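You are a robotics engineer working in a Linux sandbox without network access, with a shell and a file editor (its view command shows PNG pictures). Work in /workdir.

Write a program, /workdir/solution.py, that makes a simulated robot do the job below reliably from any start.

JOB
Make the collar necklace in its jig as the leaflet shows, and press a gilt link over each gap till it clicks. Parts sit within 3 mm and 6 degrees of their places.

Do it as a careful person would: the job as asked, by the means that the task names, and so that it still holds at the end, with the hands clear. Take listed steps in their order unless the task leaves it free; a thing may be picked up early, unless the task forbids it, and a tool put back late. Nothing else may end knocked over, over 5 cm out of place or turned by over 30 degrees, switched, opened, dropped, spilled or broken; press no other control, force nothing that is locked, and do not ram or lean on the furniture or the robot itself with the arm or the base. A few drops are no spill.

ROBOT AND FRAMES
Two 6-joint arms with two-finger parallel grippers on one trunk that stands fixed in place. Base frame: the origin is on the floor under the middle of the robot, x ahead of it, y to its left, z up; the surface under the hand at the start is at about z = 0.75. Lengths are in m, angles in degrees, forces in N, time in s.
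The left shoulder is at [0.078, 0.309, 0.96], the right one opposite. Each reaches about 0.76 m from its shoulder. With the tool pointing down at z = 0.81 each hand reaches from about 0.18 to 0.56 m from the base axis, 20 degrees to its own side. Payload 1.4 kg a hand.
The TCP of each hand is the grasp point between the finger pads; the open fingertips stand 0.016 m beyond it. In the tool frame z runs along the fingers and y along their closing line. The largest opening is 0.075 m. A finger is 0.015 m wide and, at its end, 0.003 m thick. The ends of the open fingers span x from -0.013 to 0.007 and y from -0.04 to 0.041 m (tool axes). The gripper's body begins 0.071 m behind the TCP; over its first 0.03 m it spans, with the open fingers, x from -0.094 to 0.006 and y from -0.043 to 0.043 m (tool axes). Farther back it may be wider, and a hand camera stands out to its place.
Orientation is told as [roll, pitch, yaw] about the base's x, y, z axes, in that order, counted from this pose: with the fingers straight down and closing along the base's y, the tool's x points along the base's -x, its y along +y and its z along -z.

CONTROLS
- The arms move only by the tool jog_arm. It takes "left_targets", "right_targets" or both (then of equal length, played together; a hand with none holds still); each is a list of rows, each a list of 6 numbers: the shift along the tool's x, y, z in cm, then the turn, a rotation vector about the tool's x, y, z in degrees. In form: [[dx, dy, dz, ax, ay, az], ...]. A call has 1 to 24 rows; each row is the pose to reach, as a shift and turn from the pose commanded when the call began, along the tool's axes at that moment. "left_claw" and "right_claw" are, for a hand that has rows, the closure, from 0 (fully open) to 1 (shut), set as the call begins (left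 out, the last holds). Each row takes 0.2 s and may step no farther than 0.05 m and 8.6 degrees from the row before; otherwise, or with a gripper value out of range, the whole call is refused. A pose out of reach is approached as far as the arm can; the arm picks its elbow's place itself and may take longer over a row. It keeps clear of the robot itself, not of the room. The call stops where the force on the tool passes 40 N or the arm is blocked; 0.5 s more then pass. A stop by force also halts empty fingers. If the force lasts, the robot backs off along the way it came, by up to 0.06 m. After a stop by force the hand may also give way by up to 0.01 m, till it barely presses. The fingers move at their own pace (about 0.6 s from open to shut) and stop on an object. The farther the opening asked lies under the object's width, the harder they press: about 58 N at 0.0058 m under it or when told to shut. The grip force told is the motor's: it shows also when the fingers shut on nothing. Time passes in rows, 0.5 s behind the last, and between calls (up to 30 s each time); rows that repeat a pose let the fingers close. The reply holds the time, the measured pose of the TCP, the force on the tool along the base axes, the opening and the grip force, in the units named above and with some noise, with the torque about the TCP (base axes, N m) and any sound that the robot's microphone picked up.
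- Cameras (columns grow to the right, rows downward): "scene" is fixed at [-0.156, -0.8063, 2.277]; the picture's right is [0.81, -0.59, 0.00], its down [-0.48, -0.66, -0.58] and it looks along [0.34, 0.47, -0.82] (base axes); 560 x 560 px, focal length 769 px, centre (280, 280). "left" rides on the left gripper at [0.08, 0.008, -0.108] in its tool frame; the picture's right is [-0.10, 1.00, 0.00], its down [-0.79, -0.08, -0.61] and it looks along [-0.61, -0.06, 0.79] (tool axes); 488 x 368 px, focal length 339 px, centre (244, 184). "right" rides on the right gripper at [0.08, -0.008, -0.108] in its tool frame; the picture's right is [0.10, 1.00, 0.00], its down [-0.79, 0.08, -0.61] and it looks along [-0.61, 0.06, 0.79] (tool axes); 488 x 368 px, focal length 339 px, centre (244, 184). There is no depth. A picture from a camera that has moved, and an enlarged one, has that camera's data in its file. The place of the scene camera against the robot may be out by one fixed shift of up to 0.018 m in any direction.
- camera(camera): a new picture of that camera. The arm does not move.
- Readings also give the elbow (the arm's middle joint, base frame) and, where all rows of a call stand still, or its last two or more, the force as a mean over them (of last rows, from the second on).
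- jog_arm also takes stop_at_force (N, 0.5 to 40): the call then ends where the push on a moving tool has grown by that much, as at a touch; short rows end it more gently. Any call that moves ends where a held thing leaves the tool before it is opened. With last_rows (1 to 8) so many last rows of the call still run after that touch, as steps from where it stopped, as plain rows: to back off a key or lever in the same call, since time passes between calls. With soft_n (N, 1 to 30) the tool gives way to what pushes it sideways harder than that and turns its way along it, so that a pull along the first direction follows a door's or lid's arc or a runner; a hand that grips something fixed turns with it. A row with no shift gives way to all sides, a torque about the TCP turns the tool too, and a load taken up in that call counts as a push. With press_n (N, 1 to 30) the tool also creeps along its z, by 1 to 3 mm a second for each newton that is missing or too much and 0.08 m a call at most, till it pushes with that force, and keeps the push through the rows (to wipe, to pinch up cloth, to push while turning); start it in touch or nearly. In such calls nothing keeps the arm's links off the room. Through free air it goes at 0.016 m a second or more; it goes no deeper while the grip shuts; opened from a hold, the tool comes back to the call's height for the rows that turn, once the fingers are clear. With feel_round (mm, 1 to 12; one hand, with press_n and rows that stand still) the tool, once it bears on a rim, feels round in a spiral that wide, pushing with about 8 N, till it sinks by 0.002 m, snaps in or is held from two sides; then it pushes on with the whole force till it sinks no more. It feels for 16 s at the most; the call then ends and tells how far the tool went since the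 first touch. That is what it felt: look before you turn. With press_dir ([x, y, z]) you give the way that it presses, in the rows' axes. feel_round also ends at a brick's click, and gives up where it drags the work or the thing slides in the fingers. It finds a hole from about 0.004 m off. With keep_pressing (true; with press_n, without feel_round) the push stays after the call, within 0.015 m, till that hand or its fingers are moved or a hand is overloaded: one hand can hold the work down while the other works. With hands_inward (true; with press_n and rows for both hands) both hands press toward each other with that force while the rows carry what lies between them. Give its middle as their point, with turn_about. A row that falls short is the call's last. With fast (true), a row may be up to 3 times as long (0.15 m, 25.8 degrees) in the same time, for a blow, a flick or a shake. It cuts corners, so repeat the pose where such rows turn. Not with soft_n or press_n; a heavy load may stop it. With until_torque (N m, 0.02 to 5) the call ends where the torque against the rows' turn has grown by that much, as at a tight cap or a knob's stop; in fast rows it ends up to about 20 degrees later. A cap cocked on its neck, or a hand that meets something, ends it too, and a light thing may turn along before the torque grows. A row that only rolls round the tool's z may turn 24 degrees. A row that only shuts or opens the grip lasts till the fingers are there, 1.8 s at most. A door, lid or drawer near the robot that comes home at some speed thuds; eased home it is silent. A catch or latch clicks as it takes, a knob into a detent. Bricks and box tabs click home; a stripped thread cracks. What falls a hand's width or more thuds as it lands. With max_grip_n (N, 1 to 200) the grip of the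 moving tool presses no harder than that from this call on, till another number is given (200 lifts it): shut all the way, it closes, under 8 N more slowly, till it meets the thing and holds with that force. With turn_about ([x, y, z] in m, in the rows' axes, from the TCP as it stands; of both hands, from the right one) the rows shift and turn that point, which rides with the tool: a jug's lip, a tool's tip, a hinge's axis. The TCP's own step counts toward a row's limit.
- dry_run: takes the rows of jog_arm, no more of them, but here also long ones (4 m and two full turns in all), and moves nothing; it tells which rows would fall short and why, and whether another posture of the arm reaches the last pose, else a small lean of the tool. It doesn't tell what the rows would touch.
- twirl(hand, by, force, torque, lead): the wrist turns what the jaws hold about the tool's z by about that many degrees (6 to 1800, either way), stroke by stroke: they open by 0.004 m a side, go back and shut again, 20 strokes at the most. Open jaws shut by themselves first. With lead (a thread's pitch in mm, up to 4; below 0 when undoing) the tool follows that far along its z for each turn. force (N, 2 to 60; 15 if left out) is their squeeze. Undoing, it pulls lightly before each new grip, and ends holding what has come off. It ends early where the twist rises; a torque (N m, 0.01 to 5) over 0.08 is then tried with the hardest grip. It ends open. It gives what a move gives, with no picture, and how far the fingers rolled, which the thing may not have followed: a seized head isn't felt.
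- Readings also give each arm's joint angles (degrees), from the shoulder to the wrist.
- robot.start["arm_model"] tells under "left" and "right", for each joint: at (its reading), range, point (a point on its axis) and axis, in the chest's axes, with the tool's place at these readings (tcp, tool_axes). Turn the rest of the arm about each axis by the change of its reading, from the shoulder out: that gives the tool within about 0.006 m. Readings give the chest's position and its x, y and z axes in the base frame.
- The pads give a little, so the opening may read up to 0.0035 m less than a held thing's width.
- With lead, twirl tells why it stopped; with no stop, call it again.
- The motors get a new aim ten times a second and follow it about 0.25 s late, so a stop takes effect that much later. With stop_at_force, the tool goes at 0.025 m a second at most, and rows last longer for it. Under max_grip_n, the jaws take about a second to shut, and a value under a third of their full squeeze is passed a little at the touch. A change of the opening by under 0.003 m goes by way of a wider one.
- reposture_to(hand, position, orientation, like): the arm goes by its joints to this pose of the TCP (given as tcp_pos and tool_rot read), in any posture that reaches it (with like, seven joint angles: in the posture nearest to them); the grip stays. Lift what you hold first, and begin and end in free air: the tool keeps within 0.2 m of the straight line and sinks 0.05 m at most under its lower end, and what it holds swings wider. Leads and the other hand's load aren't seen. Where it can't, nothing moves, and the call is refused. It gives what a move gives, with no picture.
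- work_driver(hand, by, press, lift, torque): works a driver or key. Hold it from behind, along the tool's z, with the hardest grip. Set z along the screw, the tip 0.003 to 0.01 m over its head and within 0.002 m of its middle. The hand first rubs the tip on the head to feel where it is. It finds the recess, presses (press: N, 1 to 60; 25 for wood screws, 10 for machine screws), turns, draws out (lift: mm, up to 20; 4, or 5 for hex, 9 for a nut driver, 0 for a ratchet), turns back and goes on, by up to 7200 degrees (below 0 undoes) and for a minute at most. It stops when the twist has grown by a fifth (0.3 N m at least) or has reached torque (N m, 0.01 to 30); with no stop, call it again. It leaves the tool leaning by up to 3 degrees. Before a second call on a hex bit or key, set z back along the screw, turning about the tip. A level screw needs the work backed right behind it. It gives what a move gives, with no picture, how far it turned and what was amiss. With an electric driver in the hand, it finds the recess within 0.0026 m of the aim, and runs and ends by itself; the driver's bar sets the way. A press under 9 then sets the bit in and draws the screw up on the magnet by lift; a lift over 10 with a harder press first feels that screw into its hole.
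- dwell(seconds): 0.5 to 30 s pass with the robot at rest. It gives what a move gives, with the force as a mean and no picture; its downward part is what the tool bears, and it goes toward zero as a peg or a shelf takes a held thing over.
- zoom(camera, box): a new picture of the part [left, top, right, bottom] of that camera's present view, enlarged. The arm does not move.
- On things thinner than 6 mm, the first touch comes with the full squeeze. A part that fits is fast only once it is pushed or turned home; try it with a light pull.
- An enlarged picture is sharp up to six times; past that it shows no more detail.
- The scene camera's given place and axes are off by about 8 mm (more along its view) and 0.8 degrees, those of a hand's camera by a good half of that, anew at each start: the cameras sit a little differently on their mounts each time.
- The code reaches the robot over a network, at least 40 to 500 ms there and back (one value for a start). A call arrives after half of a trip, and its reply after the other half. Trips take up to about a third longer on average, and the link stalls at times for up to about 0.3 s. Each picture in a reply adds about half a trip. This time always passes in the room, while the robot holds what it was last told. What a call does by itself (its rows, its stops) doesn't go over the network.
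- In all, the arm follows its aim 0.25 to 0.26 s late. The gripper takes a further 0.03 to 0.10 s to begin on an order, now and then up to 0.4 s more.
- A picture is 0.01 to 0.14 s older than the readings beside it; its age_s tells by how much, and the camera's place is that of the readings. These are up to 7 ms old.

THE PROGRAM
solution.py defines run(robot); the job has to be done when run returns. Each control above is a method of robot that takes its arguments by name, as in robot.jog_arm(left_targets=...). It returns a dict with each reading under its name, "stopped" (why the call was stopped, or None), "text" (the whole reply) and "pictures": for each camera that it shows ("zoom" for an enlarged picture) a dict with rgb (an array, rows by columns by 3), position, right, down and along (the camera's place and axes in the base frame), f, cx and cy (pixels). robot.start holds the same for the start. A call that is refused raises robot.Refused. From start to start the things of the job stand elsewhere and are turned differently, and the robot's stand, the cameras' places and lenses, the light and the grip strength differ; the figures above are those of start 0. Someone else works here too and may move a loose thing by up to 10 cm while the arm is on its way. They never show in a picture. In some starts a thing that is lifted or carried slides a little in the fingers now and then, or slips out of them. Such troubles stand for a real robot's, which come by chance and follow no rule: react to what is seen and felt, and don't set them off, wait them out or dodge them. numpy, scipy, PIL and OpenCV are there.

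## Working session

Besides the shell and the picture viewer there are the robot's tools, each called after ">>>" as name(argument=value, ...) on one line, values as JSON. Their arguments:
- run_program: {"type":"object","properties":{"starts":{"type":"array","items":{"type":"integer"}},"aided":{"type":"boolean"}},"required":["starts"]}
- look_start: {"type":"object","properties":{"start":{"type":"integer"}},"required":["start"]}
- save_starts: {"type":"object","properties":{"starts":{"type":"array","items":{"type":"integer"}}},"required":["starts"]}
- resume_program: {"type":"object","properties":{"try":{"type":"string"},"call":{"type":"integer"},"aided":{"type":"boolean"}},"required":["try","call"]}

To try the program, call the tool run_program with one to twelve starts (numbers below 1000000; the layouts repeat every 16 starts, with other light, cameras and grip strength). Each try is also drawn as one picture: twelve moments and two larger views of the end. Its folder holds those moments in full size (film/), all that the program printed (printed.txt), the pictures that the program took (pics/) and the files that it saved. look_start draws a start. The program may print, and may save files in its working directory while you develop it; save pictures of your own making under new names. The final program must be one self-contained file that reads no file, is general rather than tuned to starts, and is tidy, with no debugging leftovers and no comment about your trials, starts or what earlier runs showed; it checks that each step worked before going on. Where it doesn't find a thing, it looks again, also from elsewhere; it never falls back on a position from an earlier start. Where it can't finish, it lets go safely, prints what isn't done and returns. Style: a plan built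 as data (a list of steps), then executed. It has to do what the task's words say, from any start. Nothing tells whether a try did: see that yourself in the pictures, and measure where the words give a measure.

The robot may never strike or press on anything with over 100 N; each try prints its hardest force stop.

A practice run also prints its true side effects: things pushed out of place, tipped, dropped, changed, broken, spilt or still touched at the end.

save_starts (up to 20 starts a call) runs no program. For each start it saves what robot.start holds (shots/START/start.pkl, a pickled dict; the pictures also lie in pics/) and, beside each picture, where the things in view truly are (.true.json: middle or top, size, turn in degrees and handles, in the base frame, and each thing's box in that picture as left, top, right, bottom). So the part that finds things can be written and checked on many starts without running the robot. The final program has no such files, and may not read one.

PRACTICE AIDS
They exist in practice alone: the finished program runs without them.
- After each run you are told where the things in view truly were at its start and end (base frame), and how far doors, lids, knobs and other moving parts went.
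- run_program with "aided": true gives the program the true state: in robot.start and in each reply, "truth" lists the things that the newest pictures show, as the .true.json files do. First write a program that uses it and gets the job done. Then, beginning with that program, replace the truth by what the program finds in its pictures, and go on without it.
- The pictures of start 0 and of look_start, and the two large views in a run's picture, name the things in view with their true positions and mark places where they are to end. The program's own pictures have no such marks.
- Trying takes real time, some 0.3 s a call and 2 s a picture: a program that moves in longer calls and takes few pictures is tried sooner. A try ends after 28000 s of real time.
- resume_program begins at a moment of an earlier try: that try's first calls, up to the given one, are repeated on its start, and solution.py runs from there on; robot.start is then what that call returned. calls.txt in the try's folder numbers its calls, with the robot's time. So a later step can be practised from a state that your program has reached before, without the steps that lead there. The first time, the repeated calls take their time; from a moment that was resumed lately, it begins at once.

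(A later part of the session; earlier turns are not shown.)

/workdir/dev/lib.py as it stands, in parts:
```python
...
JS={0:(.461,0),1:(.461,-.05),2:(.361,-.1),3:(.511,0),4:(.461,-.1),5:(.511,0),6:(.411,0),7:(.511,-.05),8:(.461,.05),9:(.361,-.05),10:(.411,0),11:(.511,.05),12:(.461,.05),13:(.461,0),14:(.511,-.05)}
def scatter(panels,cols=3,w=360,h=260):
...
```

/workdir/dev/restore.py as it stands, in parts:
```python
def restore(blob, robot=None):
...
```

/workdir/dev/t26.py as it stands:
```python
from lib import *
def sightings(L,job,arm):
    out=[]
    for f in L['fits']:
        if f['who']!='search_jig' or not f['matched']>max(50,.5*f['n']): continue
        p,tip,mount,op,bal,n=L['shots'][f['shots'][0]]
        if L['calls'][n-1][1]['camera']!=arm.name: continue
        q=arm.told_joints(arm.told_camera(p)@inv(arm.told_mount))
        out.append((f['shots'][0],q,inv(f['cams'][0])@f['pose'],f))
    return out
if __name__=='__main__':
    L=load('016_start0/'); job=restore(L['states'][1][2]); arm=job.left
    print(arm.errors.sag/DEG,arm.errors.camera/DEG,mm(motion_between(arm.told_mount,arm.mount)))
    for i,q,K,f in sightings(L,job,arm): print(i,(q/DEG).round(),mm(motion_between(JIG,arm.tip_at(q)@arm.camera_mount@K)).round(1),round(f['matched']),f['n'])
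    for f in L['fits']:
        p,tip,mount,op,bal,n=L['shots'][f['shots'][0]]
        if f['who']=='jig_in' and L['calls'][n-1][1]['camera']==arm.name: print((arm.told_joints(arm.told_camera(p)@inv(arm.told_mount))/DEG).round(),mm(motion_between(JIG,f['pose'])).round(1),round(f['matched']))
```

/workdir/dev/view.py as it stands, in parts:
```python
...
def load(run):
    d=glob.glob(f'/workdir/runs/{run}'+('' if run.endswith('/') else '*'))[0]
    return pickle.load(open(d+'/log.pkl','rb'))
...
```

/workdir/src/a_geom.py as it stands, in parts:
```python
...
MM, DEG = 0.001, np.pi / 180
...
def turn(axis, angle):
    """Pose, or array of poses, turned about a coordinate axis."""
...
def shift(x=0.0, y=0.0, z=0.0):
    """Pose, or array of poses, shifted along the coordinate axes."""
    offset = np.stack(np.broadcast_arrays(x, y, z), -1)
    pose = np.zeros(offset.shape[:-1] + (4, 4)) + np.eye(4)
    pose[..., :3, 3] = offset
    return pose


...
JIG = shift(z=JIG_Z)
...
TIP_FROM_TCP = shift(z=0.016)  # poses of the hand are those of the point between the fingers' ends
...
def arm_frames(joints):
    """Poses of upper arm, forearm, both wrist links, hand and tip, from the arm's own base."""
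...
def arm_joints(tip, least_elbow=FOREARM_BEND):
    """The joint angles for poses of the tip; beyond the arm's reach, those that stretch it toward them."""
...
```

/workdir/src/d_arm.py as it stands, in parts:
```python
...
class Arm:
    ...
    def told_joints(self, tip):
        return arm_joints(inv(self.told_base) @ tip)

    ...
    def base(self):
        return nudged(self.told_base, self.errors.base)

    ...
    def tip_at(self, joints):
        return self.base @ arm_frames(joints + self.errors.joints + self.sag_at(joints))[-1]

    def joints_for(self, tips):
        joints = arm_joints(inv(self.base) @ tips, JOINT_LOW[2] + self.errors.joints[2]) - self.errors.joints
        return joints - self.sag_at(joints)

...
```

```bash
cd /workdir && cat src/f_plan.py src/g_job.py src/z_dev.py
```

```text
# ------------------------------------------------------------------------------------ choosing moves

# One pick and place: grasp is an index into GRASPS, spare what the jaws open beyond the part's
# width, and goal where the part is let go: its seat if final, else a place to take it anew from.
Move = namedtuple('Move', 'cost part arm grasp spare goal final')
SPARES = (14 * MM, 8 * MM)
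RELEASE_SPARE = 6 * MM
HOVER = 0.032
REGRASP_COST = 6


def access_costs(arm, kind, poses, relief, spare):
    """For each pose of a part and each grasp: how awkward the hand's place is; inf if it cannot be there."""
    grasps = GRASPS[kind]
    costs = np.full((len(poses), len(grasps.tip)), np.inf, np.float32)
    upward = np.einsum('pi,gij->pgj', poses[:, Z, :3], grasps.tip[:, :3, :3])
    for width in np.unique(grasps.width):
        pose, grasp = np.nonzero((upward[..., Z] < -0.5) & (abs(upward[..., Y]) < 0.65) & (grasps.width == width))
        tips = poses[pose] @ grasps.tip[grasp]
        keep = relief.gap(carried(tips, HAND_CORNERS + [0, width / 2, 0])).min(1) > 0
        keep[keep] = arm.ease(tips[keep]) > 3 * DEG
        pose, grasp, tips = pose[keep], grasp[keep], tips[keep]
        ease = np.minimum(arm.ease(tips), arm.ease(shift(z=HOVER) @ tips))
        tight, loose = (np.minimum(*(hand_gap(relief, tips, width + s, margin) for s in (0, spare))) for margin in (1, 4))
        tight = np.minimum(tight, arm.body_gap(relief, tips) - 0.01)
        cost = ramp(tight, 2 * MM, 0) + 1.5 * ramp(loose, 0, -2 * MM) + 1.5 * ramp(ease, 15 * DEG, 3 * DEG)
        cost += 25 * ramp(tight, 0.5 * MM, -MM) + grasps.cost[grasp] / 2
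        costs[pose, grasp] = np.where((tight > -MM) & (ease > 3 * DEG), cost, np.inf)
    return costs


def seating_costs(arm, kind, seats, relief):
    """As access_costs(); a link is best held with its pegs in view, a plaque with no finger beside a neighbour."""
    tips = GRASPS[kind].tip
    lean = np.arcsin(tips[:, Z, X].clip(-1, 1)) / DEG + (22 if kind == 'link' else 5)
    crowding = 0 if kind == 'link' else 8 * abs(tips[:, X, Y])
    return access_costs(arm, kind, seats, relief, RELEASE_SPARE) + (lean / 20) ** 2 + crowding


def lying(kind, roll):
    """A part's pose on the plane z = 0 when rolled by so many degrees about its length."""
    pose = turn(X, roll * DEG)
    return shift(z=-carried(pose, np.vstack(SHAPES[kind].solids))[:, Z].min()) @ pose


def thinned(poses, distance):
    kept = []
    for pose in poses:
        if all(norm(pose[:2, 3] - other[:2, 3]) > distance for other in kept):
            kept.append(pose)
    return np.array(kept).reshape(-1, 4, 4)


def stopovers(kind, relief):
    """Ways to put a part down on a free place: the poses it rests in, and those to let it go in, with their risks."""
    x, y = grid((-0.135, -0.1, -0.07, 0, 0.07), np.outer(np.arange(0.11, 0.34, 0.025), (1, -1)).ravel())
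    places = np.r_[JIG[None][:kind != 'link'], shift(x, y, BOARD_Z)]
    places = thinned(places[relief.gap(places[:, :3, 3], 28 if kind == 'link' else 42) > -MM], 0.09)
    places = (places[:, None] @ turn(Z, np.arange(0, 360, 30) * DEG)).reshape(-1, 4, 4)
    faces = {90: (0, 12, 22), -90: (0, -12, -22), 180: (0,)} if kind == 'link' else {0: (0, -10, 10, -20, 20)}
    for roll, leans in faces.items():
        yield places @ lying(kind, roll), [(places @ lying(kind, roll + lean), (lean / 15) ** 2) for lean in leans]
    if kind == 'link':
        slots = shift(*grid(SLOT_XS, np.arange(SLOT_YS[0] + 0.02, SLOT_YS[1] - 0.019, 0.01)), RAIL_Z)
        ends = carried(slots, np.array([(0, -0.012, 0), (0, 0.012, 0)]))
        slots = thinned(slots[relief.gap(ends, 16).min(1) > -MM], 0.055)
        slots = (slots[:, None] @ shift(z=LINK_SIZE[Z] / 2) @ turn(Z, [np.pi / 2, -np.pi / 2])).reshape(-1, 4, 4)
        yield slots, [(slots @ shift(z=-6 * MM) @ turn(X, lean * DEG) @ shift(z=9 * MM), (lean / 10) ** 2)
                      for lean in (0, -8, 8, -16, 16)]


def direct_move(arms, part, seat, relief, penalties):
    """The cheapest way to take a part straight to its seat; also the costs of its two halves for each arm and grasp."""
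    seats = seat @ turn(Z, [0, np.pi] if part.kind == 'link' else [0])
    picks = np.array([[access_costs(arm, part.kind, part.pose[None], relief, spare)[0] + rank for arm in arms]
                      for rank, spare in enumerate(SPARES)]) + penalties
    puts = np.array([seating_costs(arm, part.kind, seats, relief) for arm in arms]).swapaxes(0, 1)
    return cheapest_move(arms, part, picks, puts, seats, True), picks, puts.min(0)


def cheapest_move(arms, part, picks, puts, goals, final):
    total = picks.min(0) + puts.min(0)
    arm, grasp = np.unravel_index(total.argmin(), total.shape)
    return Move(total.min(), part, arms[arm], grasp, SPARES[picks[:, arm, grasp].argmin()],
                goals[puts[:, arm, grasp].argmin()], final)


def next_move(arms, part, seat, relief, penalties):
    """The first move of the cheapest way to a part's seat, with up to four stopovers."""
    direct, picks, onward = direct_move(arms, part, seat, relief, penalties)
    if direct.cost < REGRASP_COST:
        return direct

    def costs(poses, spare):
        return np.stack([access_costs(arm, part.kind, poses, relief, spare) for arm in arms], 1)

    goals, puts, retakes = [], [], []
    for rests, releases in stopovers(part.kind, relief):
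        retake = costs(rests, SPARES[0])
        for poses, risk in releases:
            goals.append(poses)
            puts.append(costs(poses, RELEASE_SPARE) + risk + REGRASP_COST)
            retakes.append(retake)
    goals, puts, retakes = (np.concatenate(column) for column in (goals, puts, retakes))
    if not len(goals):
        return direct
    for _ in range(4):
        by_stopover = puts + (retakes + onward).min((1, 2), keepdims=True)
        onward = np.minimum(onward, by_stopover.min(0))
    return min(direct, cheapest_move(arms, part, picks, by_stopover, goals, False), key=lambda move: move.cost)


# ------------------------------------------------------------------------------------ doing the work

GRIP_FORCE = 25


class Job(Bench):
    """The actions of the plan."""

    def __init__(self, robot):
        super().__init__(robot)
        self.held = None  # the part in the active hand, with its pose in the tip's frame
        self.last_move = None
        self.penalties = {kind: np.zeros((2, len(grasps.tip))) for kind, grasps in GRASPS.items()}

    def loose(self, kind):
        """The known parts of a kind that are not yet seated, the last seen first."""
        return [part for part in reversed(self.parts) if part.kind == kind and part.bearing is None]

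    def choose(self, kind, bearing):
        """The next move toward a seat; a part that lies loose on the jig is dealt with first."""
        loose = [part for part in self.loose(kind) if norm(part.place[:2]) < JIG_RADIUS] or self.loose(kind)
        goal = seat_of(kind, bearing) @ toe_in(kind)
        tasks = [(self.arms, part, goal, self.relief(part), self.penalties[kind]) for part in loose]
        for task in sorted(tasks, key=lambda task: direct_move(*task)[0].cost):
            move = next_move(*task)
            if np.isfinite(move.cost):
                note('MOVE', kind, bearing, describe(move))
                return move
        raise Setback('no such part was found within reach')

    def pick(self, move):
        """Looks at the part once more from just above it, takes it and checks how it sits in the fingers."""
        arm, part = move.arm, move.part
        grasp, width, _ = (column[move.grasp] for column in GRASPS[part.kind])
        closing = (part.pose @ grasp)[:3, Y]
        up = unit(np.eye(3)[Z] - closing * closing[Z])
        self.take_turn(arm)
        arm.travel(arm.joints_for(shift(*up * HOVER) @ part.pose @ grasp), self.airspace(), width + move.spare)
        shot = arm.shoot(part.place, 0.12)
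        self.parts.remove(part)
        self.hints.append(part.place[:2])
        self.discount_known([shot])
        fit = fit_part(part.kind, part.pose, spread((3, 3, 1), (0.3, 0.3, 3)), [shot], hidden=self.relief().hides)
        note('hover', mm(motion_between(part.pose, fit.pose)), versus(part.kind, fit))
        if fit.share < 0.55:
            raise Setback('the part is no longer where it was')
        tip, self.last_move = fit.pose @ grasp, move
        arm.settle(shift(*up * 0.012) @ tip, move.spare / MM / 6, 3, tries=4)
        arm.settle(tip, 1.3, 0.8)
        note('at grasp', mm(motion_between(tip, arm.tip)))
        if norm(motion_between(tip, arm.tip)[:3]) > 3 * MM:
            raise Setback('something keeps the fingers from the part')
        arm.set_jaws(0.0, max_grip_n=GRIP_FORCE)
        note('gripped', round(arm.opening / MM, 1), mm(motion_between(tip, arm.tip)))
        if abs(arm.opening - width) > 4.5 * MM:
            arm.set_jaws(width + move.spare)
            raise Setback('the fingers did not close on the part as meant')
        self.held, part.pose = Part(part.kind, inv(arm.tip) @ fit.pose), fit.pose
        self.held.pose[Y, 3] = inv(grasp)[Y, 3]
        arm.slide(shift(*up * HOVER) @ tip, 8 * MM)
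        self.check_hold(0.1)

    def check_hold(self, width):
        """Measures how the held part sits in the fingers; gives the picture, with the part blanked."""
        arm, kind, before = self.active, self.held.kind, self.held.pose
        if arm.opening < 4 * MM:
            raise Setback('the part has slipped out of the fingers')
        shot = arm.shoot((arm.tip @ before)[:3, 3], width)
        views = [shot.seen_from(shot.tip)]
        fit = fit_part(kind, before, spread((1, 0.5, 1), (1, 2, 1)), views, (2.5, 2, 1.3, 1))
        if fit.share < 0.9:  # it may have slid or turned between the pads
            slid = max((fit_part(kind, guess, spread((3, 0.5, 3), (1, 8, 1)), views, (8, 6, 4, 3, 2, 1.3, 1))
                        for guess in turn(Y, np.array([0, -15, 15]) * DEG) @ before), key=lambda f: f.matched)
            fit = slid if slid.matched > 1.12 * fit.matched and slid.share > max(fit.share, 0.65) else fit
        note('hold', mm(motion_between(before, fit.pose)), versus(kind, fit._replace(pose=shot.tip @ fit.pose)))
        if fit.share < 0.3:
            raise Setback('the part is not seen in the fingers')
        self.held.pose = fit.pose
        shot.blank(*Part(kind, shot.tip @ fit.pose).solids)
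        return shot

    def carry_over(self, goal):
        arm = self.active
        tip = shift(z=HOVER) @ goal @ inv(self.held.pose)
        arm.travel(arm.joints_for(tip), self.airspace(), load=np.vstack(self.held.solids))

    def let_go(self):
        """Eases off, opens as wide as there is room for and lifts the hand."""
        arm, relief = self.active, self.relief()
        roomy = hand_gap(relief, shift(z=MM) @ arm.tip, arm.opening + SPARES[0], 1) > 0
        arm.ease_off()
        arm.set_jaws(arm.opening + (SPARES[0] if roomy else RELEASE_SPARE))
        self.held = None
        self.hints.append(arm.tip[:2, 3])
        arm.rise(HOVER)

    def put_aside(self, goal):
        """Puts the held part down on a free place and sees how it has come to lie."""
        arm, kind = self.active, self.held.kind
        self.carry_over(goal)
        self.check_hold(0.1)
        tip = goal @ inv(self.held.pose)
        arm.settle(shift(z=7 * MM) @ tip, 0.8, 1.5)
        arm.slide(shift(z=-MM) @ tip, 2 * MM)
        self.let_go()
        self.examine(kind, goal[:3, 3])

    def fetch(self, kind, bearing):
        """Brings a part over its seat, taking it anew on the way if the hand cannot seat it otherwise."""
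        for _ in range(8):
            if self.missing() and self.hints:
                self.search([self.hints[-1] + offset for offset in circle(0.05, 3)])
            self.hints = []
            if not self.loose(kind):
                self.survey()
            move = self.choose(kind, bearing)
            self.pick(move)
            if move.final:
                self.carry_over(move.goal)
                return move.goal
            self.put_aside(move.goal)
        raise Setback('the part could not be turned the right way')

    def jig_in(self, shot):
        """The shift and turn by which a shot shows the jig, with its plaques, away from where it is thought to be."""
        relief = self.relief()

        def find_edges(shot, pose, reach):
            def hidden(test):
                return lambda points, eye: test(carried(JIG @ inv(pose), points), eye)

            found = [rim_edges(shot, pose, reach, hidden(relief.hides))]
            for part in self.parts:
                if part.bearing is not None and part.kind != 'link':
                    local = inv(JIG) @ part.pose
                    edges = outline_edges(shot, pose @ local, reach, part.kind, SHAPES[part.kind],
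                                          hidden(relief.hides_in_pocket))
                    found.append(edges._replace(points=carried(local, edges.points)))
            return Edges(*(np.concatenate(column) for column in zip(*found)))

        fit = refine(JIG, spread((2, 2, 1), (0.2, 0.2, 0.5)), [shot], find_edges, (5, 3, 2, 1.2, 1))
        note('jig', mm(motion_between(JIG, fit.pose)), round(fit.matched), fit.in_sight)
        return fit.pose @ inv(JIG)

    def line_up(self, goal, way_in):
        """Brings the held part to the start of its way in, by a picture of it and the jig; gives the hand's last pose."""
        arm = self.active
        arm.slide(shift(*way_in[:2], HOVER) @ goal @ inv(self.held.pose))
        shot = self.check_hold(0.18)
        tip = self.jig_in(shot) @ goal @ inv(self.held.pose)
        if arm.ease(tip) < 0 or hand_gap(self.relief(), goal @ inv(self.held.pose), arm.opening, 0) < -3 * MM:
            raise Setback('the part has slid too far in the fingers')
        arm.settle(shift(*way_in) @ tip, 0.8, 1.2)
        note('over', mm(motion_between(shift(*way_in) @ tip, arm.tip)))
        return tip

    def see_seat(self, kind, bearing, tolerance):
        """Looks from two sides at the part that was let go at a seat; tells whether it sits there."""
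        seat, corners = seat_of(kind, bearing), SHAPES[kind].solids[0]
        shots = [shot.seen_from(self.jig_in(shot)) for shot in self.close_ups(seat[:3, 3], 0.22)]
        fit = fit_part(kind, seat, spread(3, 5), shots, hidden=self.relief().hides_in_pocket)
        note('SEAT', mm(motion_between(np.eye(4), inv(seat) @ fit.pose)), versus(kind, fit))
        seated = fit.share > 0.5 and norm(carried(fit.pose, corners) - carried(seat, corners), axis=1).max() < tolerance
        return seated, fit

    def lay(self, kind, bearing):
        """Sets a plaque's inner edge down inside its pocket, slides it home and lets the outer edge fall."""
        goal, seat = self.fetch(kind, bearing), seat_of(kind, bearing)
        arm, sideways, outward = self.active, seat[:3, X], seat[:3, Y]
        tip = self.line_up(goal, 4 * MM * outward + [0, 0, 5 * MM])
        arm.slide(shift(*4 * MM * outward[:2], -MM) @ tip, 2 * MM)
        note('down', mm(motion_between(shift(*4 * MM * outward) @ tip, arm.tip)))
        shove = -np.outer([0.4, 0.7, 1, 1, 1, 1, 1], outward) + np.outer([0, 0.25, 0.25, -0.25, -0.25, 0, 0], sideways)
        for newtons in (1.6, 3.5):
            if (tip - arm.tip)[:3, 3] @ outward < 3 * MM:
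                arm.push(tip, newtons * shove - [0, 0, 0.6])
        self.let_go()
        seated, fit = self.see_seat(kind, bearing, 2.2 * MM)
        self.enter(kind, bearing, seated, fit)

    def enter(self, kind, bearing, seated, fit):
        if seated:
            self.parts.append(Part(kind, seat_of(kind, bearing), bearing))
            return
        if fit.share > 0.7:
            self.parts.append(Part(kind, fit.pose))
        else:
            self.examine(kind, seat_of(kind, bearing)[:3, 3])
        raise Setback('the part does not sit in its place')

    def feel_holes(self, tip):
        """Lowers the held link, circling lightly if its pegs stand on the plaques; tells whether they went in."""
        arm, rows = self.active, np.arange(24)
        arm.slide(shift(z=3 * MM) @ tip, 1.5 * MM)
        note('down', mm(motion_between(tip, arm.tip)))
        if arm.tip[Z, 3] - tip[Z, 3] > 4 * MM:
            sway = np.interp(rows, (0, 12, 22), (0.1, 0.7, 0))
            arm.push(shift(z=6 * MM) @ tip, np.c_[sway * np.cos(rows), sway * np.sin(rows), -0.7 - 0.04 * rows])
        return arm.tip[Z, 3] - tip[Z, 3] < 4 * MM

    def press_home(self):
        """Presses down, harder if need be; tells whether there was a click."""
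        arm, clicks, start = self.active, self.active.clicks, self.active.tip
        for depth in (0.02, 0.035):
            if arm.clicks == clicks:
                arm.slide(shift(z=-depth) @ start, 4 * MM)
                note('pressed', mm(motion_between(start, arm.tip)), arm.force)

    def join(self, kind, bearing):
        """Puts a link's pegs into the holes beside a gap and presses it till it clicks."""
        goal = self.fetch(kind, bearing)
        arm, clicks = self.active, self.active.clicks
        if not any(self.feel_holes(self.line_up(goal, (0, 0, PEG_LENGTH + 2 * MM))) or arm.clicks > clicks
                   for _ in range(3)):
            raise Setback('the pegs do not find the holes')
        self.press_home()
        self.let_go()
        seated, fit = self.see_seat(kind, bearing, 3 * MM)
        self.enter(kind, bearing, seated or arm.clicks > clicks, fit)

    def withdraw(self):
        self.take_turn(None)

    def recover(self):
        """Gets the hand empty and clear after a setback; a part that is still held goes back to where it came from."""
        arm = self.active
        if self.held and arm.opening > 4 * MM:
            taken = self.last_move.part
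            back = Part(taken.kind, taken.pose @ GRASPS[taken.kind].tip[self.last_move.grasp] @ self.held.pose)
            self.put_aside(shift(z=taken.bottom - back.bottom) @ back.pose)
        elif self.held:
            self.held = None
            self.hints.append(arm.tip[:2, 3])

    def shun_last_grasp(self):
        move, self.last_move = self.last_move, None
        if move:
            tips = GRASPS[move.part.kind].tip
            alike = norm((tips - tips[move.grasp])[:, :3, :3], axis=(1, 2)) < 0.15
            self.penalties[move.part.kind][self.arms.index(move.arm), alike] += 1


def run(robot):
    job = Job(robot)
    for step in PLAN:
        note(job, step)
        for _ in range(5):
            try:
                job.recover()
                job.shun_last_grasp()
                getattr(job, step.action)(*(value for value in step[1:] if value is not None))
                job.last_move = None
                break
            except (Setback, robot.Refused) as setback:
                note('SETBACK', *step, setback)
        else:
            return
# ===== DEV LOGGING
import pickle, time, traceback
np.set_printoptions(linewidth=200, suppress=True, precision=1)
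LOG = dict(calls=[], shots=[], notes=[], fits=[], states=[])
def mm(v): return np.r_[v[:3] / MM, v[3:] / DEG]
import re
JS={0:(.461,0),1:(.461,-.05),2:(.361,-.1),3:(.511,0),4:(.461,-.1),5:(.511,0),6:(.411,0),7:(.511,-.05),8:(.461,.05),9:(.361,-.05),10:(.411,0),11:(.511,.05),12:(.461,.05),13:(.461,0),14:(.511,-.05)}
G = {}
def jigpos():
    b = G['job']; J = np.r_[-(b.left.errors.base[:2] + b.right.errors.base[:2]) / 2, 0]
    return ((J - [.011, 0, 0]) / .05).round() * .05 + [.011, 0, 0]
def versus(kind, fit):
    T = fit.pose; P = (T @ shift(z=-.004 * (kind == 'link')))[:3, 3]
    s = f"share {fit.share:.2f}/{fit.in_sight} at {(T[:3, 3] / MM).round(1)} tilt {np.arccos(T[2, 2].clip(-1, 1)) / DEG:.0f}"
    tr = [t for t in G['spy'].truth or [] if ('link' if kind == 'link' else 'plaque') in t['name']]
    if tr:
        t = min(tr, key=lambda t: norm(t['centre'] - jigpos() - P)); m = 180 if kind == 'link' else 360
        s += f" err {((P + jigpos() - t['centre']) / MM).round(1)} yaw {(np.arctan2(T[1, 0], T[0, 0]) / DEG - t['yaw'] + 20 * T[2, 2] * (kind == 'link') + m / 2) % m - m / 2:.1f} truetilt {t['tilt']}"
    return s
def describe(m):
    g = GRASPS[m.part.kind]; a, b = m.part.pose @ g.tip[m.grasp], m.goal @ g.tip[m.grasp]
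    return f"from {(m.part.place / MM).round()} up {m.part.pose[2, 2]:.2f} cost {m.cost:.1f} {m.arm.name} g{m.grasp} w{g.width[m.grasp] / MM:.0f}+{m.spare / MM:.0f} p{np.arcsin(a[2, 0]) / DEG:.0f}>{np.arcsin(b[2, 0]) / DEG:.0f} " + ('final' if m.final else f"via {(m.goal[:3, 3] / MM).round()} up {m.goal[2, 2]:.2f}")
def snapshot(job):
    return dict(arms=[{k: (tuple(v) if k == 'errors' else v) for k, v in vars(a).items() if k != 'robot'} for a in job.arms],
                parts=[dict(vars(p)) for p in job.parts], active=job.active and job.active.name,
                rest={k: v for k, v in vars(job).items() if k not in ('arms', 'left', 'right', 'parts', 'active', 'ground', 'held', 'robot')})
def note(*a):
    if isinstance(a[0], Job):
        G['job'] = a[0]; LOG['states'].append((len(LOG['calls']), tuple(a[1]), pickle.dumps(snapshot(a[0]))))
        a = ('STEP', *a[1], 'cpu', round(time.process_time()))
    if isinstance(a[0], dict):
        odd = [l for l in a[0]['text'].split('\n') if not re.match('clock|left_|right_|chest|truth|\\w+ joints allow|stopped|stops so far', l)]
        if not odd and not a[0]['stopped']: return
        a = ('REPLY', a[0]['stopped'], odd, a[1].force)
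    LOG['notes'].append(f"[{len(LOG['calls'])}/{len(LOG['shots'])}] " + ' '.join(str(x) for x in a))
class Spy:
    def __init__(s, robot):
        s.robot = robot; s.start = robot.start; s.Refused = robot.Refused; LOG['start'] = robot.start; s.truth = robot.start.get('truth'); G['spy'] = s
    def __getattr__(s, name):
        def call(**k):
            r = getattr(s.robot, name)(**k)
            if r.get('truth'): s.truth = r['truth']
            LOG['calls'].append((name, k, {a: b for a, b in r.items() if a != 'pictures'})); s.last = r
            return r
        return call
_shot_init = Shot.__init__
def _init(s, picture, tip, mount, opening, balance):
    _shot_init(s, picture, tip, mount, opening, balance); s.index = len(LOG['shots'])
    p = dict(picture); p['rgb'] = cv2.imencode('.png', picture['rgb'])[1]
    LOG['shots'].append((p, tip, mount, opening, balance, len(LOG['calls'])))
Shot.__init__ = _init
_refine = refine
def refine(guess, doubt, shots, find_edges, reaches_mm, prior=None):
    f = _refine(guess, doubt, shots, find_edges, reaches_mm, prior)
    import sys
    fr = sys._getframe(1); kind = fr.f_locals.get('kind') if fr.f_code.co_name == 'fit_part' else None
    who = (fr.f_back if kind else fr).f_code.co_name
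    LOG['fits'].append(dict(who=who, kind=kind, shots=[s.index for s in shots], cams=[s.pose for s in shots], guess=guess, pose=f.pose, matched=f.matched, n=f.in_sight))
    return f
def dump():
    pickle.dump(LOG, open('log.pkl', 'wb')); open('notes.txt', 'w').write(re.sub(' +', ' ', '\n'.join(LOG['notes'])) + '\n')
def run(robot):
    try: main(Spy(robot))
    except Exception: note(traceback.format_exc()); print(traceback.format_exc()[-400:])
    finally: dump()
```

View /workdir/start0/pics/000_scene.png

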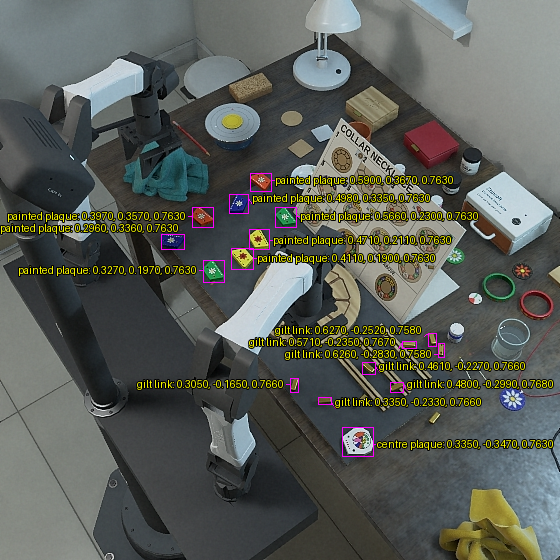

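```bash
cd /workdir && ls runs dev && cat dev/lib.py dev/ed.py dev/restore.py dev/t13.py dev/t29.py; ls runs/016_start2
```

```text
dev:
D.pkl
Olink.pkl
Oplaque.pkl
V.pkl
base.py
c1.py
c2.py
c3.py
c4.py
cal.pkl
chk.py
cr.py
e1.py
e2.py
e3.py
e4.py
e5.py
e6.py
e7.py
ed.py
f1.py
g1.py
g2.py
g3.py
kin.py
kin0.py
lib.py
obs.pkl
plot.py
restore.py
sh.py
t1.py
t10.py
t11.py
t12.py
t13.py
t14.py
t15.py
t16.py
t17.py
t18.py
t19.py
t2.py
t20.py
t21.py
t22.py
t23.py
t24.py
t25.py
t26.py
t27.py
t28.py
t29.py
t3.py
t4.py
t5.py
t6.py
t7.py
t8.py
t9.py
view.py
vis0.py
x1.py
x2.py

runs:
002_start1
003_start0
004_start7
005_start14
006_start0
006_start14
006_start2
007_start0
007_start14
007_start2
008_start10
009_start17
009_start18
009_start19
009_start20
009_start21
009_start22
009_start23
009_start24
009_start25
009_start27
009_start28
009_start29
010_start0
010_start2
010_start7
011_start0
011_start7
012_start17
012_start18
012_start23
012_start30
013_start0
013_start6
014_start0
014_start2
014_start6
014_start7
015_start0
015_start2
015_start6
015_start7
016_start0
016_start2
016_start6
016_start7
import glob,pickle,sys,time
exec(''.join(open(f).read() for f in sorted(glob.glob('/workdir/src/[a-y]_*.py'))))
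from view import load,pics,mont
np.set_printoptions(linewidth=200,suppress=True,precision=2)
def toolpose(e,h):
    T=shift(*e[h+'_tcp_pos']); T[:3,:3]=Rotation.from_euler('xyz',e[h+'_tool_rot'],degrees=True).as_matrix()@np.diag([-1,1,-1]); return T@TIP_FROM_TCP
def campose(p):
    T=shift(*p['position']); T[:3,:3]=Rotation.from_matrix(np.array([p['right'],p['down'],p['along']]).T).as_matrix(); return T
def dots(im,u,col,k=1):
    for p in u: cv2.circle(im,(int(round((p[0]+.5)*k*4-2)),int(round((p[1]+.5)*k*4-2))),3,col,-1,cv2.LINE_AA,2)
def img(shot): return np.ascontiguousarray(shot.rgb.clip(0,255).astype(np.uint8))
def mm(v): return np.r_[v[:3]/MM,v[3:]/DEG]
def getshot(L,i):
    p,tip,mount,op,bal,n=L['shots'][i]; p=dict(p); p['rgb']=cv2.imdecode(p['rgb'],1); s=Shot(p,tip,mount,op,bal); s.index=i; s.ncall=n; return s
def overlay(s,kind,pose,im=None,col=(0,255,255)):
    im=img(s) if im is None else im
    dots(im,s.project(outline_probes(s,SHAPES[kind],pose)[0]) if kind else s.project(carried(pose,RIMS.mean(1))),col); return im
def crop(im,c,r):
    c=np.clip(c,0,[im.shape[1],im.shape[0]]).astype(int); return cv2.copyMakeBorder(im,r,r,r,r,0)[c[1]:c[1]+2*r,c[0]:c[0]+2*r]
def note(*a): pass
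def versus(*a): return ''
JS={0:(.461,0),1:(.461,-.05),2:(.361,-.1),3:(.511,0),4:(.461,-.1),5:(.511,0),6:(.411,0),7:(.511,-.05),8:(.461,.05),9:(.361,-.05),10:(.411,0),11:(.511,.05),12:(.461,.05),13:(.461,0),14:(.511,-.05)}
def scatter(panels,cols=3,w=360,h=260):
    ims=[];lab=[]
    C=[(220,0,0),(0,150,0),(0,0,230),(200,130,0),(150,0,180),(0,160,170),(90,90,90),(255,100,160)]
    for title,sets in panels:
        A=np.vstack(sets); lo,hi=np.percentile(A,.2,0),np.percentile(A,99.8,0); im=np.full((h,w,3),255,np.uint8)
        f=lambda p:((p-lo)/(hi-lo+1e-9)*[w-20,-(h-20)]+[10,h-10])
        o=f(np.zeros(2)).astype(int); cv2.line(im,(0,o[1]),(w,o[1]),(170,170,170)); cv2.line(im,(o[0],0),(o[0],h),(170,170,170))
        for s,c in zip(sets,C*9):
            for p in f(s).astype(int): cv2.circle(im,tuple(map(int,p)),1,c,-1)
        cv2.rectangle(im,(0,0),(w-1,h-1),(0,0,0)); cv2.putText(im,f'{title} x {lo[0]:.2f}..{hi[0]:.2f} y {lo[1]:.2f}..{hi[1]:.2f}',(5,h-4),0,.42,(0,0,0),1,cv2.LINE_AA); ims.append(im); lab.append('')
    mont(ims,'a',cols,lab,1)
exec(open('/workdir/dev/restore.py').read())
def sub(f,*pairs):
    import glob
    p=glob.glob('/workdir/src/'+f+'_*.py')[0]; s=open(p).read()
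    for a,b in zip(pairs[::2],pairs[1::2]):
        assert s.count(a)==1,(s.count(a),a); s=s.replace(a,b)
    open(p,'w').write(s)
def restore(blob, robot=None):
    s = pickle.loads(blob); job = Job.__new__(Job); arms = []
    for d in s['arms']:
        a = Arm.__new__(Arm); a.__dict__.update(d); a.errors = Errors(*a.errors); a.robot = robot; arms.append(a)
    init = Arm.__init__; Arm.__init__ = lambda *a: None; Job.__init__(job, robot); Arm.__init__ = init
    job.left, job.right = job.arms = tuple(arms); job.parts = []
    for d in s['parts']:
        p = Part(d['kind'], d['pose']); p.__dict__.update(d); job.parts.append(p)
    job.active = {a.name: a for a in arms}.get(s['active'])
    job.ground = Relief.of_bench(arms[1].base @ inv(arms[1].told_base))
    job.__dict__.update({k: v for k, v in s['rest'].items() if k != 'penalties'})
    return job
from lib import *
import json
JS[15]=(.461,0)
class R: pass
def bench(s):
    r=R(); r.start=pickle.load(open(f'/workdir/shots/{s}/start.pkl','rb')); b=Bench(r); J=np.r_[JS[s],0]
    for a in b.arms: a.errors=a.errors._replace(base=np.r_[-J,0,0,0])
    b.ground=Relief.of_bench(shift(*-J)); T={}
    for f in glob.glob(f'/workdir/shots/{s}/pics/*.true.json'):
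        for t in json.load(open(f))['things']: T[(t['name'],tuple(t['centre']))]=t
    for t in T.values():
        P=shift(*(t['centre']-J))
        if 'plaque' in t['name']: b.parts.append(Part('white' if 'centre' in t['name'] else 'red',P@turn(Y,-t['tilt']*DEG*(P[0,3]<-.16))@turn(X,-t['tilt']*DEG*(P[1,3]>.35))@turn(Z,t['yaw']*DEG)))
        if 'link' in t['name']:
            roll=round(t['tilt']/90)*90; b.parts.append(Part('link',P@turn(Z,(t['yaw']-20*np.cos(roll*DEG))*DEG)@turn(X,roll*DEG)@shift(z=.0045*(roll!=90))))
    return b
def desc(m):
    tip=m.part.pose@GRASPS[m.part.kind].tip[m.grasp]; t2=m.goal@GRASPS[m.part.kind].tip[m.grasp]
    return f"{m.cost:.1f}{m.arm.name[0]}w{GRASPS[m.part.kind].width[m.grasp]/MM:.0f}p{np.arcsin(tip[2,0])/DEG:.0f}"+('' if m.final else f">{np.arcsin(t2[2,0])/DEG:.0f}@{m.goal[0,3]/MM:.0f},{m.goal[1,3]/MM:.0f}")
if __name__=='__main__':
  for s in eval(sys.argv[1]):
    b=bench(s); print('LAYOUT',s,JS[s])
    for p in list(b.parts):
        if p.kind=='link': continue
        t0=time.time(); print(p.kind,(p.pose[:2,3]/MM).round(),[desc(next_move(b.arms,p,seat_of(p.kind,k),b.relief(p),0)) for k in ((180,) if p.kind=='white' else (140,-140,20,-60))],round(time.time()-t0,1))
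    b.parts=[p for p in b.parts if p.kind=='link']+[Part(k,seat_of(k,a)) for a,k in POCKETS.items()]
    for p in b.parts[:-9]:
        t0=time.time(); print(p.kind,(p.pose[:2,3]/MM).round(),round(p.pose[2,2]),[desc(next_move(b.arms,p,seat_of(p.kind,k),b.relief(p),0)) for k in (160,40,-80)],round(time.time()-t0,1))
from t26 import *
import os,re
A=[]
for run in sorted(os.listdir('/workdir/runs')):
    if not os.path.exists(f'/workdir/runs/{run}/notes.txt') or run[:3] in('014','015'): continue
    st=int(run.split('start')[1].split('_')[0])
    for l in open(f'/workdir/runs/{run}/notes.txt'):
        m=re.match(r'\[.*?\] (left|right) \[(.*?)\] \[(.*?)\]',l)
        if m and st%16 in JS and len(m[2].split())==6 and len(m[3].split())==6: A.append((st,1 if m[1]=='left' else -1,np.array(m[2].split(),float)*spread(1,1),np.array(m[3].split(),float)*DEG,run))
A=list({a[:2]:a for a in A}.values()); print(len(A))
x,y,z=grid(np.arange(.2,.56,.02),np.arange(0,.5,.02),np.arange(.74,1.1,.03)); E=[]
for st,side,b,j,run in A:
    tb=shift(.06,.3*side,.96); told=shift(x,y*side,z)@turn(Y,np.pi); q=arm_joints(inv(tb)@told@TIP_FROM_TCP); told=tb@arm_frames(q)[-1]@inv(TIP_FROM_TCP)
    E.append((shift(*JS[st%16])@nudged(tb,b)@arm_frames(q+j)[-1]@inv(TIP_FROM_TCP)-told)[:,:3,3]/MM)
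E=np.array(E); r=np.sqrt((E[...,:2]**2).sum(2).mean(0))
for k in np.argsort(r)[:4]: print(x[k],y[k],z[k],r[k])
k=r.argmin()
for a,e in zip(A,E): print(a[:2],e[k].round(1),'base',((a[2][:3]+np.r_[JS[a[0]%16],0])/MM).round(),(a[2][3:]/DEG),a[3]/DEG)
calls.txt
film
film.png
log.pkl
notes.txt
pics
printed.txt
solution.py
```

```bash
cd /workdir/dev; cat > t30.py <<'E'
from lib import *
s=pickle.load(open('/workdir/shots/0/start.pkl','rb'))
m=s['arm_model']['left']
print(m if not isinstance(m,dict) else {k:(v if k!='joints' else [(j['at'],j['range']) for j in v]) for k,v in m.items()})
for run in ['016_start0','016_start2','016_start6','016_start7','015_start0','015_start7']:
    L=load(run+'/'); job=restore(L['states'][2][2]); st=int(run.split('start')[1])
    for z in (0.9,1.0,1.1):
      A=[]
      for a in job.arms:
        q=a.told_joints(shift(.4,.3*a.side,z)@turn(Y,np.pi)@TIP_FROM_TCP)
        A.append([(a.tip_at(q)@inv(TIP_FROM_TCP))[:3,3],(a.base@arm_frames(q+a.errors.joints)[-1]@inv(TIP_FROM_TCP))[:3,3]]+np.r_[JS[st%16],0]-[.4,.3*a.side,z])
      print(run,z,(np.array(A)/MM).round(1).reshape(-1))
E
python3 t30.py
```

```text
{'at': [-26.15, 5.24, 0.0, 101.1, 73.45, 90.79, -26.32], 'range': [[-148.0, 173.0], [-88.0, 118.0], [0.0, 0.0], [2.0, 175.0], [-88.0, 88.0], [2.0, 178.0], [-118.0, 118.0]], 'point': [[0.06, 0.3, -0.0409], [0.078, 0.3088, 0.0], [0.078, 0.3088, 0.0], [0.0996, 0.3194, 0.2629], [0.3258, 0.4305, 0.2515], [0.3615, 0.448, 0.1777], [0.3259, 0.4311, 0.1422]], 'axis': [[0.0, 0.0, -1.0], [-0.4408, 0.8976, 0.0], [0.0, 0.0, 0.0], [-0.4408, 0.8976, 0.0], [-0.4408, 0.8976, 0.0], [0.8976, 0.4408, 0.0035], [0.0029, -0.0139, 0.9999]], 'slides': [False, False, False, False, False, False, False], 'tcp': [0.2815, 0.4331, 0.0114], 'tool_axes': [[-1.0, 0.0028, 0.0029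], [0.0028, 0.9999, 0.0139], [-0.0029, 0.0139, -0.9999]]}
016_start0 0.9 [-2.2  1.4  0.1 -5.4  1.4  0.3 -0.1 -0.4  0.7 -0.2 -0.4  1.6]
016_start0 1.0 [-0.6  0.6  0.  -3.5  0.6  0.2 -0.3  0.1  0.7 -0.6  0.1  1.6]
016_start0 1.1 [-5.  -0.1 -5.9 -6.7 -0.1 -4.3 -7.3  0.6 -6.6 -7.9  0.6 -5.6]
016_start2 0.9 [-0.8  0.   0.3 -3.2  0.  -0.4  1.1  0.4 -0.5  3.   0.5  2.1]
016_start2 1.0 [-0.3 -0.7  0.2 -2.1 -0.7 -0.5  1.3  0.7 -0.6  2.2  0.7  2.1]
016_start2 1.1 [-6.2 -1.4 -6.5 -7.  -1.4 -6.2 -5.1  0.9 -7.3 -5.6  0.9 -5.3]
016_start6 0.9 [ 0.2 -0.1 -0.2  4.1 -0.1  4.9  0.2 -0.  -0.1  0.9 -0.   1.8]
016_start6 1.0 [ 1.  -0.5 -0.2  2.9 -0.5  4.9  0.7  0.1 -0.2  0.7  0.1  1.8]
016_start6 1.1 [-4.3 -0.8 -6.2 -5.1 -0.8 -2.4 -5.2  0.3 -6.6 -5.9  0.3 -4.8]
016_start7 0.9 [-1.1 -0.1  1.  -1.  -0.1  2.3  0.1  0.   0.6 -0.9  0.   1.1]
016_start7 1.0 [-1.3 -1.   1.  -1.6 -1.   2.3  0.2  0.3  0.6 -0.8  0.3  1.1]
016_start7 1.1 [-8.1 -1.8 -6.  -8.8 -1.8 -4.6 -6.2  0.6 -6.1 -7.   0.6 -5.1]
015_start0 0.9 [ -3.    0.8  -0.5 -14.1   0.9  -5.7  -0.1  -0.5   0.5  -2.   -0.5  -0.3]
015_start0 1.0 [-1.   0.  -0.5 -8.9  0.1 -6.  -0.4 -0.1  0.5 -1.8 -0.1 -0.3]
015_start0 1.1 [-5.2 -0.7 -6.9 -7.5 -0.6 -8.2 -7.7  0.4 -7.2 -8.3  0.4 -7.2]
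015_start7 0.9 [-0.9 -0.2  1.1  0.9 -0.2  3.8 -0.1  0.4  0.8  0.9  0.4  3. ]
015_start7 1.0 [-1.1 -1.1  1.1 -0.3 -1.1  3.7  0.1  0.6  0.7  0.3  0.6  2.9]
015_start7 1.1 [-7.8 -1.8 -5.7 -8.4 -1.8 -3.6 -6.1  0.7 -5.8 -6.8  0.7 -3.8]
```

```bash
cd /workdir/dev && cat > t31.py <<'E'
from lib import *
P=[];Q=[];R=[]
for run in ['016_start0','016_start2','016_start6','016_start7','015_start0','015_start7']:
    L=load(run+'/'); job=restore(L['states'][2][2]); st=int(run.split('start')[1]); J=shift(*-np.r_[JS[st%16],0]); A=[];B=[];C=[]
    for f in L['fits']:
        if f['who']!='jig_in': continue
        p,tip,mount,op,bal,n=L['shots'][f['shots'][0]]; arm=job.left if L['calls'][n-1][1]['camera']=='left' else job.right
        qt=arm_joints(inv(J@arm.told_base)@tip)/DEG; q=arm.joints_for(tip)/DEG
        e=norm((f['pose']@inv(JIG)@tip-tip)[:3,3])/MM
        A.append((q[2],e));B.append((qt[2],e));C.append((q[2],qt[2]))
        if e>3: print(run,f['shots'],arm.name,round(e,1),q.round(),qt.round())
    P.append(np.array(A));Q.append(np.array(B));R.append(np.array(C))
scatter([('told elbow',P),('true elbow',Q),('both',R)])
E
python3 t31.py
```

```text
016_start0 [78] left 3.0 [-33.  44.  82.  55.  -0. -84.] [-31.  48.  77.  62.  -1. -81.]
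016_start0 [101] left 3.5 [-33.  59.  49.  53.  29.  -2.] [-31.  67.  34.  66.  29.   1.]
016_start0 [105] left 6.9 [-39.  66.  32.  76. -13.  38.] [-37.  76.  14.  90. -13.  40.]
016_start0 [106] left 4.5 [-23.  58.  46.  74.  24.  92.] [-22.  69.  26.  89.  24.  94.]
016_start0 [109] left 3.5 [-48.  68.  38.  60.  -8. 100.] [-46.  79.  18.  75.  -8. 104.]
016_start0 [115] left 5.0 [-41.  64.  35.  68. -11.  66.] [-39.  76.  14.  83. -11.  69.]
016_start0 [119] left 8.4 [ -29.   70.   35.   62.    8. -100.] [-28.  81.  14.  77.   8. -97.]
016_start0 [120] left 5.9 [-27.  61.  40.  62.  11. -86.] [-25.  76.  14.  81.  11. -84.]
016_start0 [121] left 5.8 [-24.  64.  37.  54.  27.  -9.] [-23.  77.  14.  71.  28.  -6.]
016_start7 [181] right 3.1 [ 35.  64.  43.  69. -23. -87.] [ 34.  67.  39.  73. -23. -85.]
016_start7 [187] right 3.7 [ 32.  62.  49.  47. -21. -46.] [ 32.  64.  45.  51. -21. -45.]
015_start0 [99] left 4.9 [-33.  44.  82.  54.  -0. -83.] [-31.  48.  77.  61.  -1. -81.]
015_start0 [120] left 3.4 [-45.  54.  61.  39.  -6. -36.] [-44.  59.  55.  46.  -6. -33.]
015_start0 [122] left 4.6 [-33.  59.  48.  54.  29.  -2.] [-31.  68.  32.  67.  29.   1.]
015_start0 [126] left 6.9 [-39.  66.  31.  77. -13.  38.] [-37.  76.  14.  90. -13.  40.]
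015_start0 [127] left 3.9 [-23.  58.  46.  74.  24.  92.] [-22.  70.  24.  90.  24.  94.]
015_start0 [131] left 6.3 [-39.  65.  33.  76. -13.  38.] [-37.  76.  14.  90. -13.  40.]
015_start0 [132] left 3.9 [-23.  58.  46.  74.  24.  92.] [-22.  70.  24.  90.  24.  94.]
015_start0 [136] left 6.8 [-39.  66.  32.  76. -13.  38.] [-37.  77.  14.  89. -13.  40.]
015_start0 [137] left 3.9 [-23.  58.  46.  74.  24.  92.] [-22.  71.  23.  91.  24.  94.]
```

View /workdir/pics/a.png

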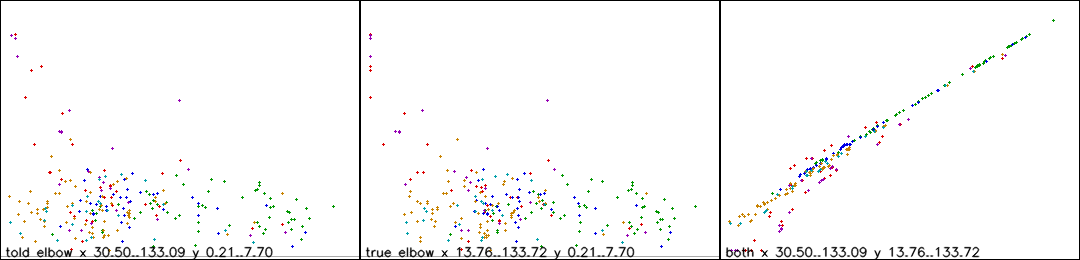

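```bash
cd /workdir/dev && cat t26.py; cat t28.py | head -40
```

```text
from lib import *
def sightings(L,job,arm):
    out=[]
    for f in L['fits']:
        if f['who']!='search_jig' or not f['matched']>max(50,.5*f['n']): continue
        p,tip,mount,op,bal,n=L['shots'][f['shots'][0]]
        if L['calls'][n-1][1]['camera']!=arm.name: continue
        q=arm.told_joints(arm.told_camera(p)@inv(arm.told_mount))
        out.append((f['shots'][0],q,inv(f['cams'][0])@f['pose'],f))
    return out
if __name__=='__main__':
    L=load('016_start0/'); job=restore(L['states'][1][2]); arm=job.left
    print(arm.errors.sag/DEG,arm.errors.camera/DEG,mm(motion_between(arm.told_mount,arm.mount)))
    for i,q,K,f in sightings(L,job,arm): print(i,(q/DEG).round(),mm(motion_between(JIG,arm.tip_at(q)@arm.camera_mount@K)).round(1),round(f['matched']),f['n'])
    for f in L['fits']:
        p,tip,mount,op,bal,n=L['shots'][f['shots'][0]]
        if f['who']=='jig_in' and L['calls'][n-1][1]['camera']==arm.name: print((arm.told_joints(arm.told_camera(p)@inv(arm.told_mount))/DEG).round(),mm(motion_between(JIG,f['pose'])).round(1),round(f['matched']))
from t26 import *
L=load('016_start0/'); job=restore(L['states'][1][2]); arm=job.left; J=shift(.461,0,0)
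def show(q,K,tag):
    tcp=inv(TIP_FROM_TCP); told=arm.told_base@arm_frames(q)[-1]@tcp; true=J@JIG@inv(K)@inv(arm.camera_mount)@tcp; model=J@arm.tip_at(q)@tcp
    a,b=(true-told)[:3,3]/MM,(model-told)[:3,3]/MM
    print(tag,(q/DEG).round(),(told[:3,3]/MM).round(),a.round(1),norm(a).round(1),'model',b.round(1),norm(b).round(1))
for i,q,K,f in sightings(L,job,arm): show(q,K,i)
for f in L['fits']:
    p,tip,mount,op,bal,n=L['shots'][f['shots'][0]]
    if f['who']=='jig_in' and L['calls'][n-1][1]['camera']==arm.name and norm(f['pose'][:2,3])>.0025: show(arm.told_joints(arm.told_camera(p)@inv(arm.told_mount)),inv(f['cams'][0])@f['pose'],'j')
```

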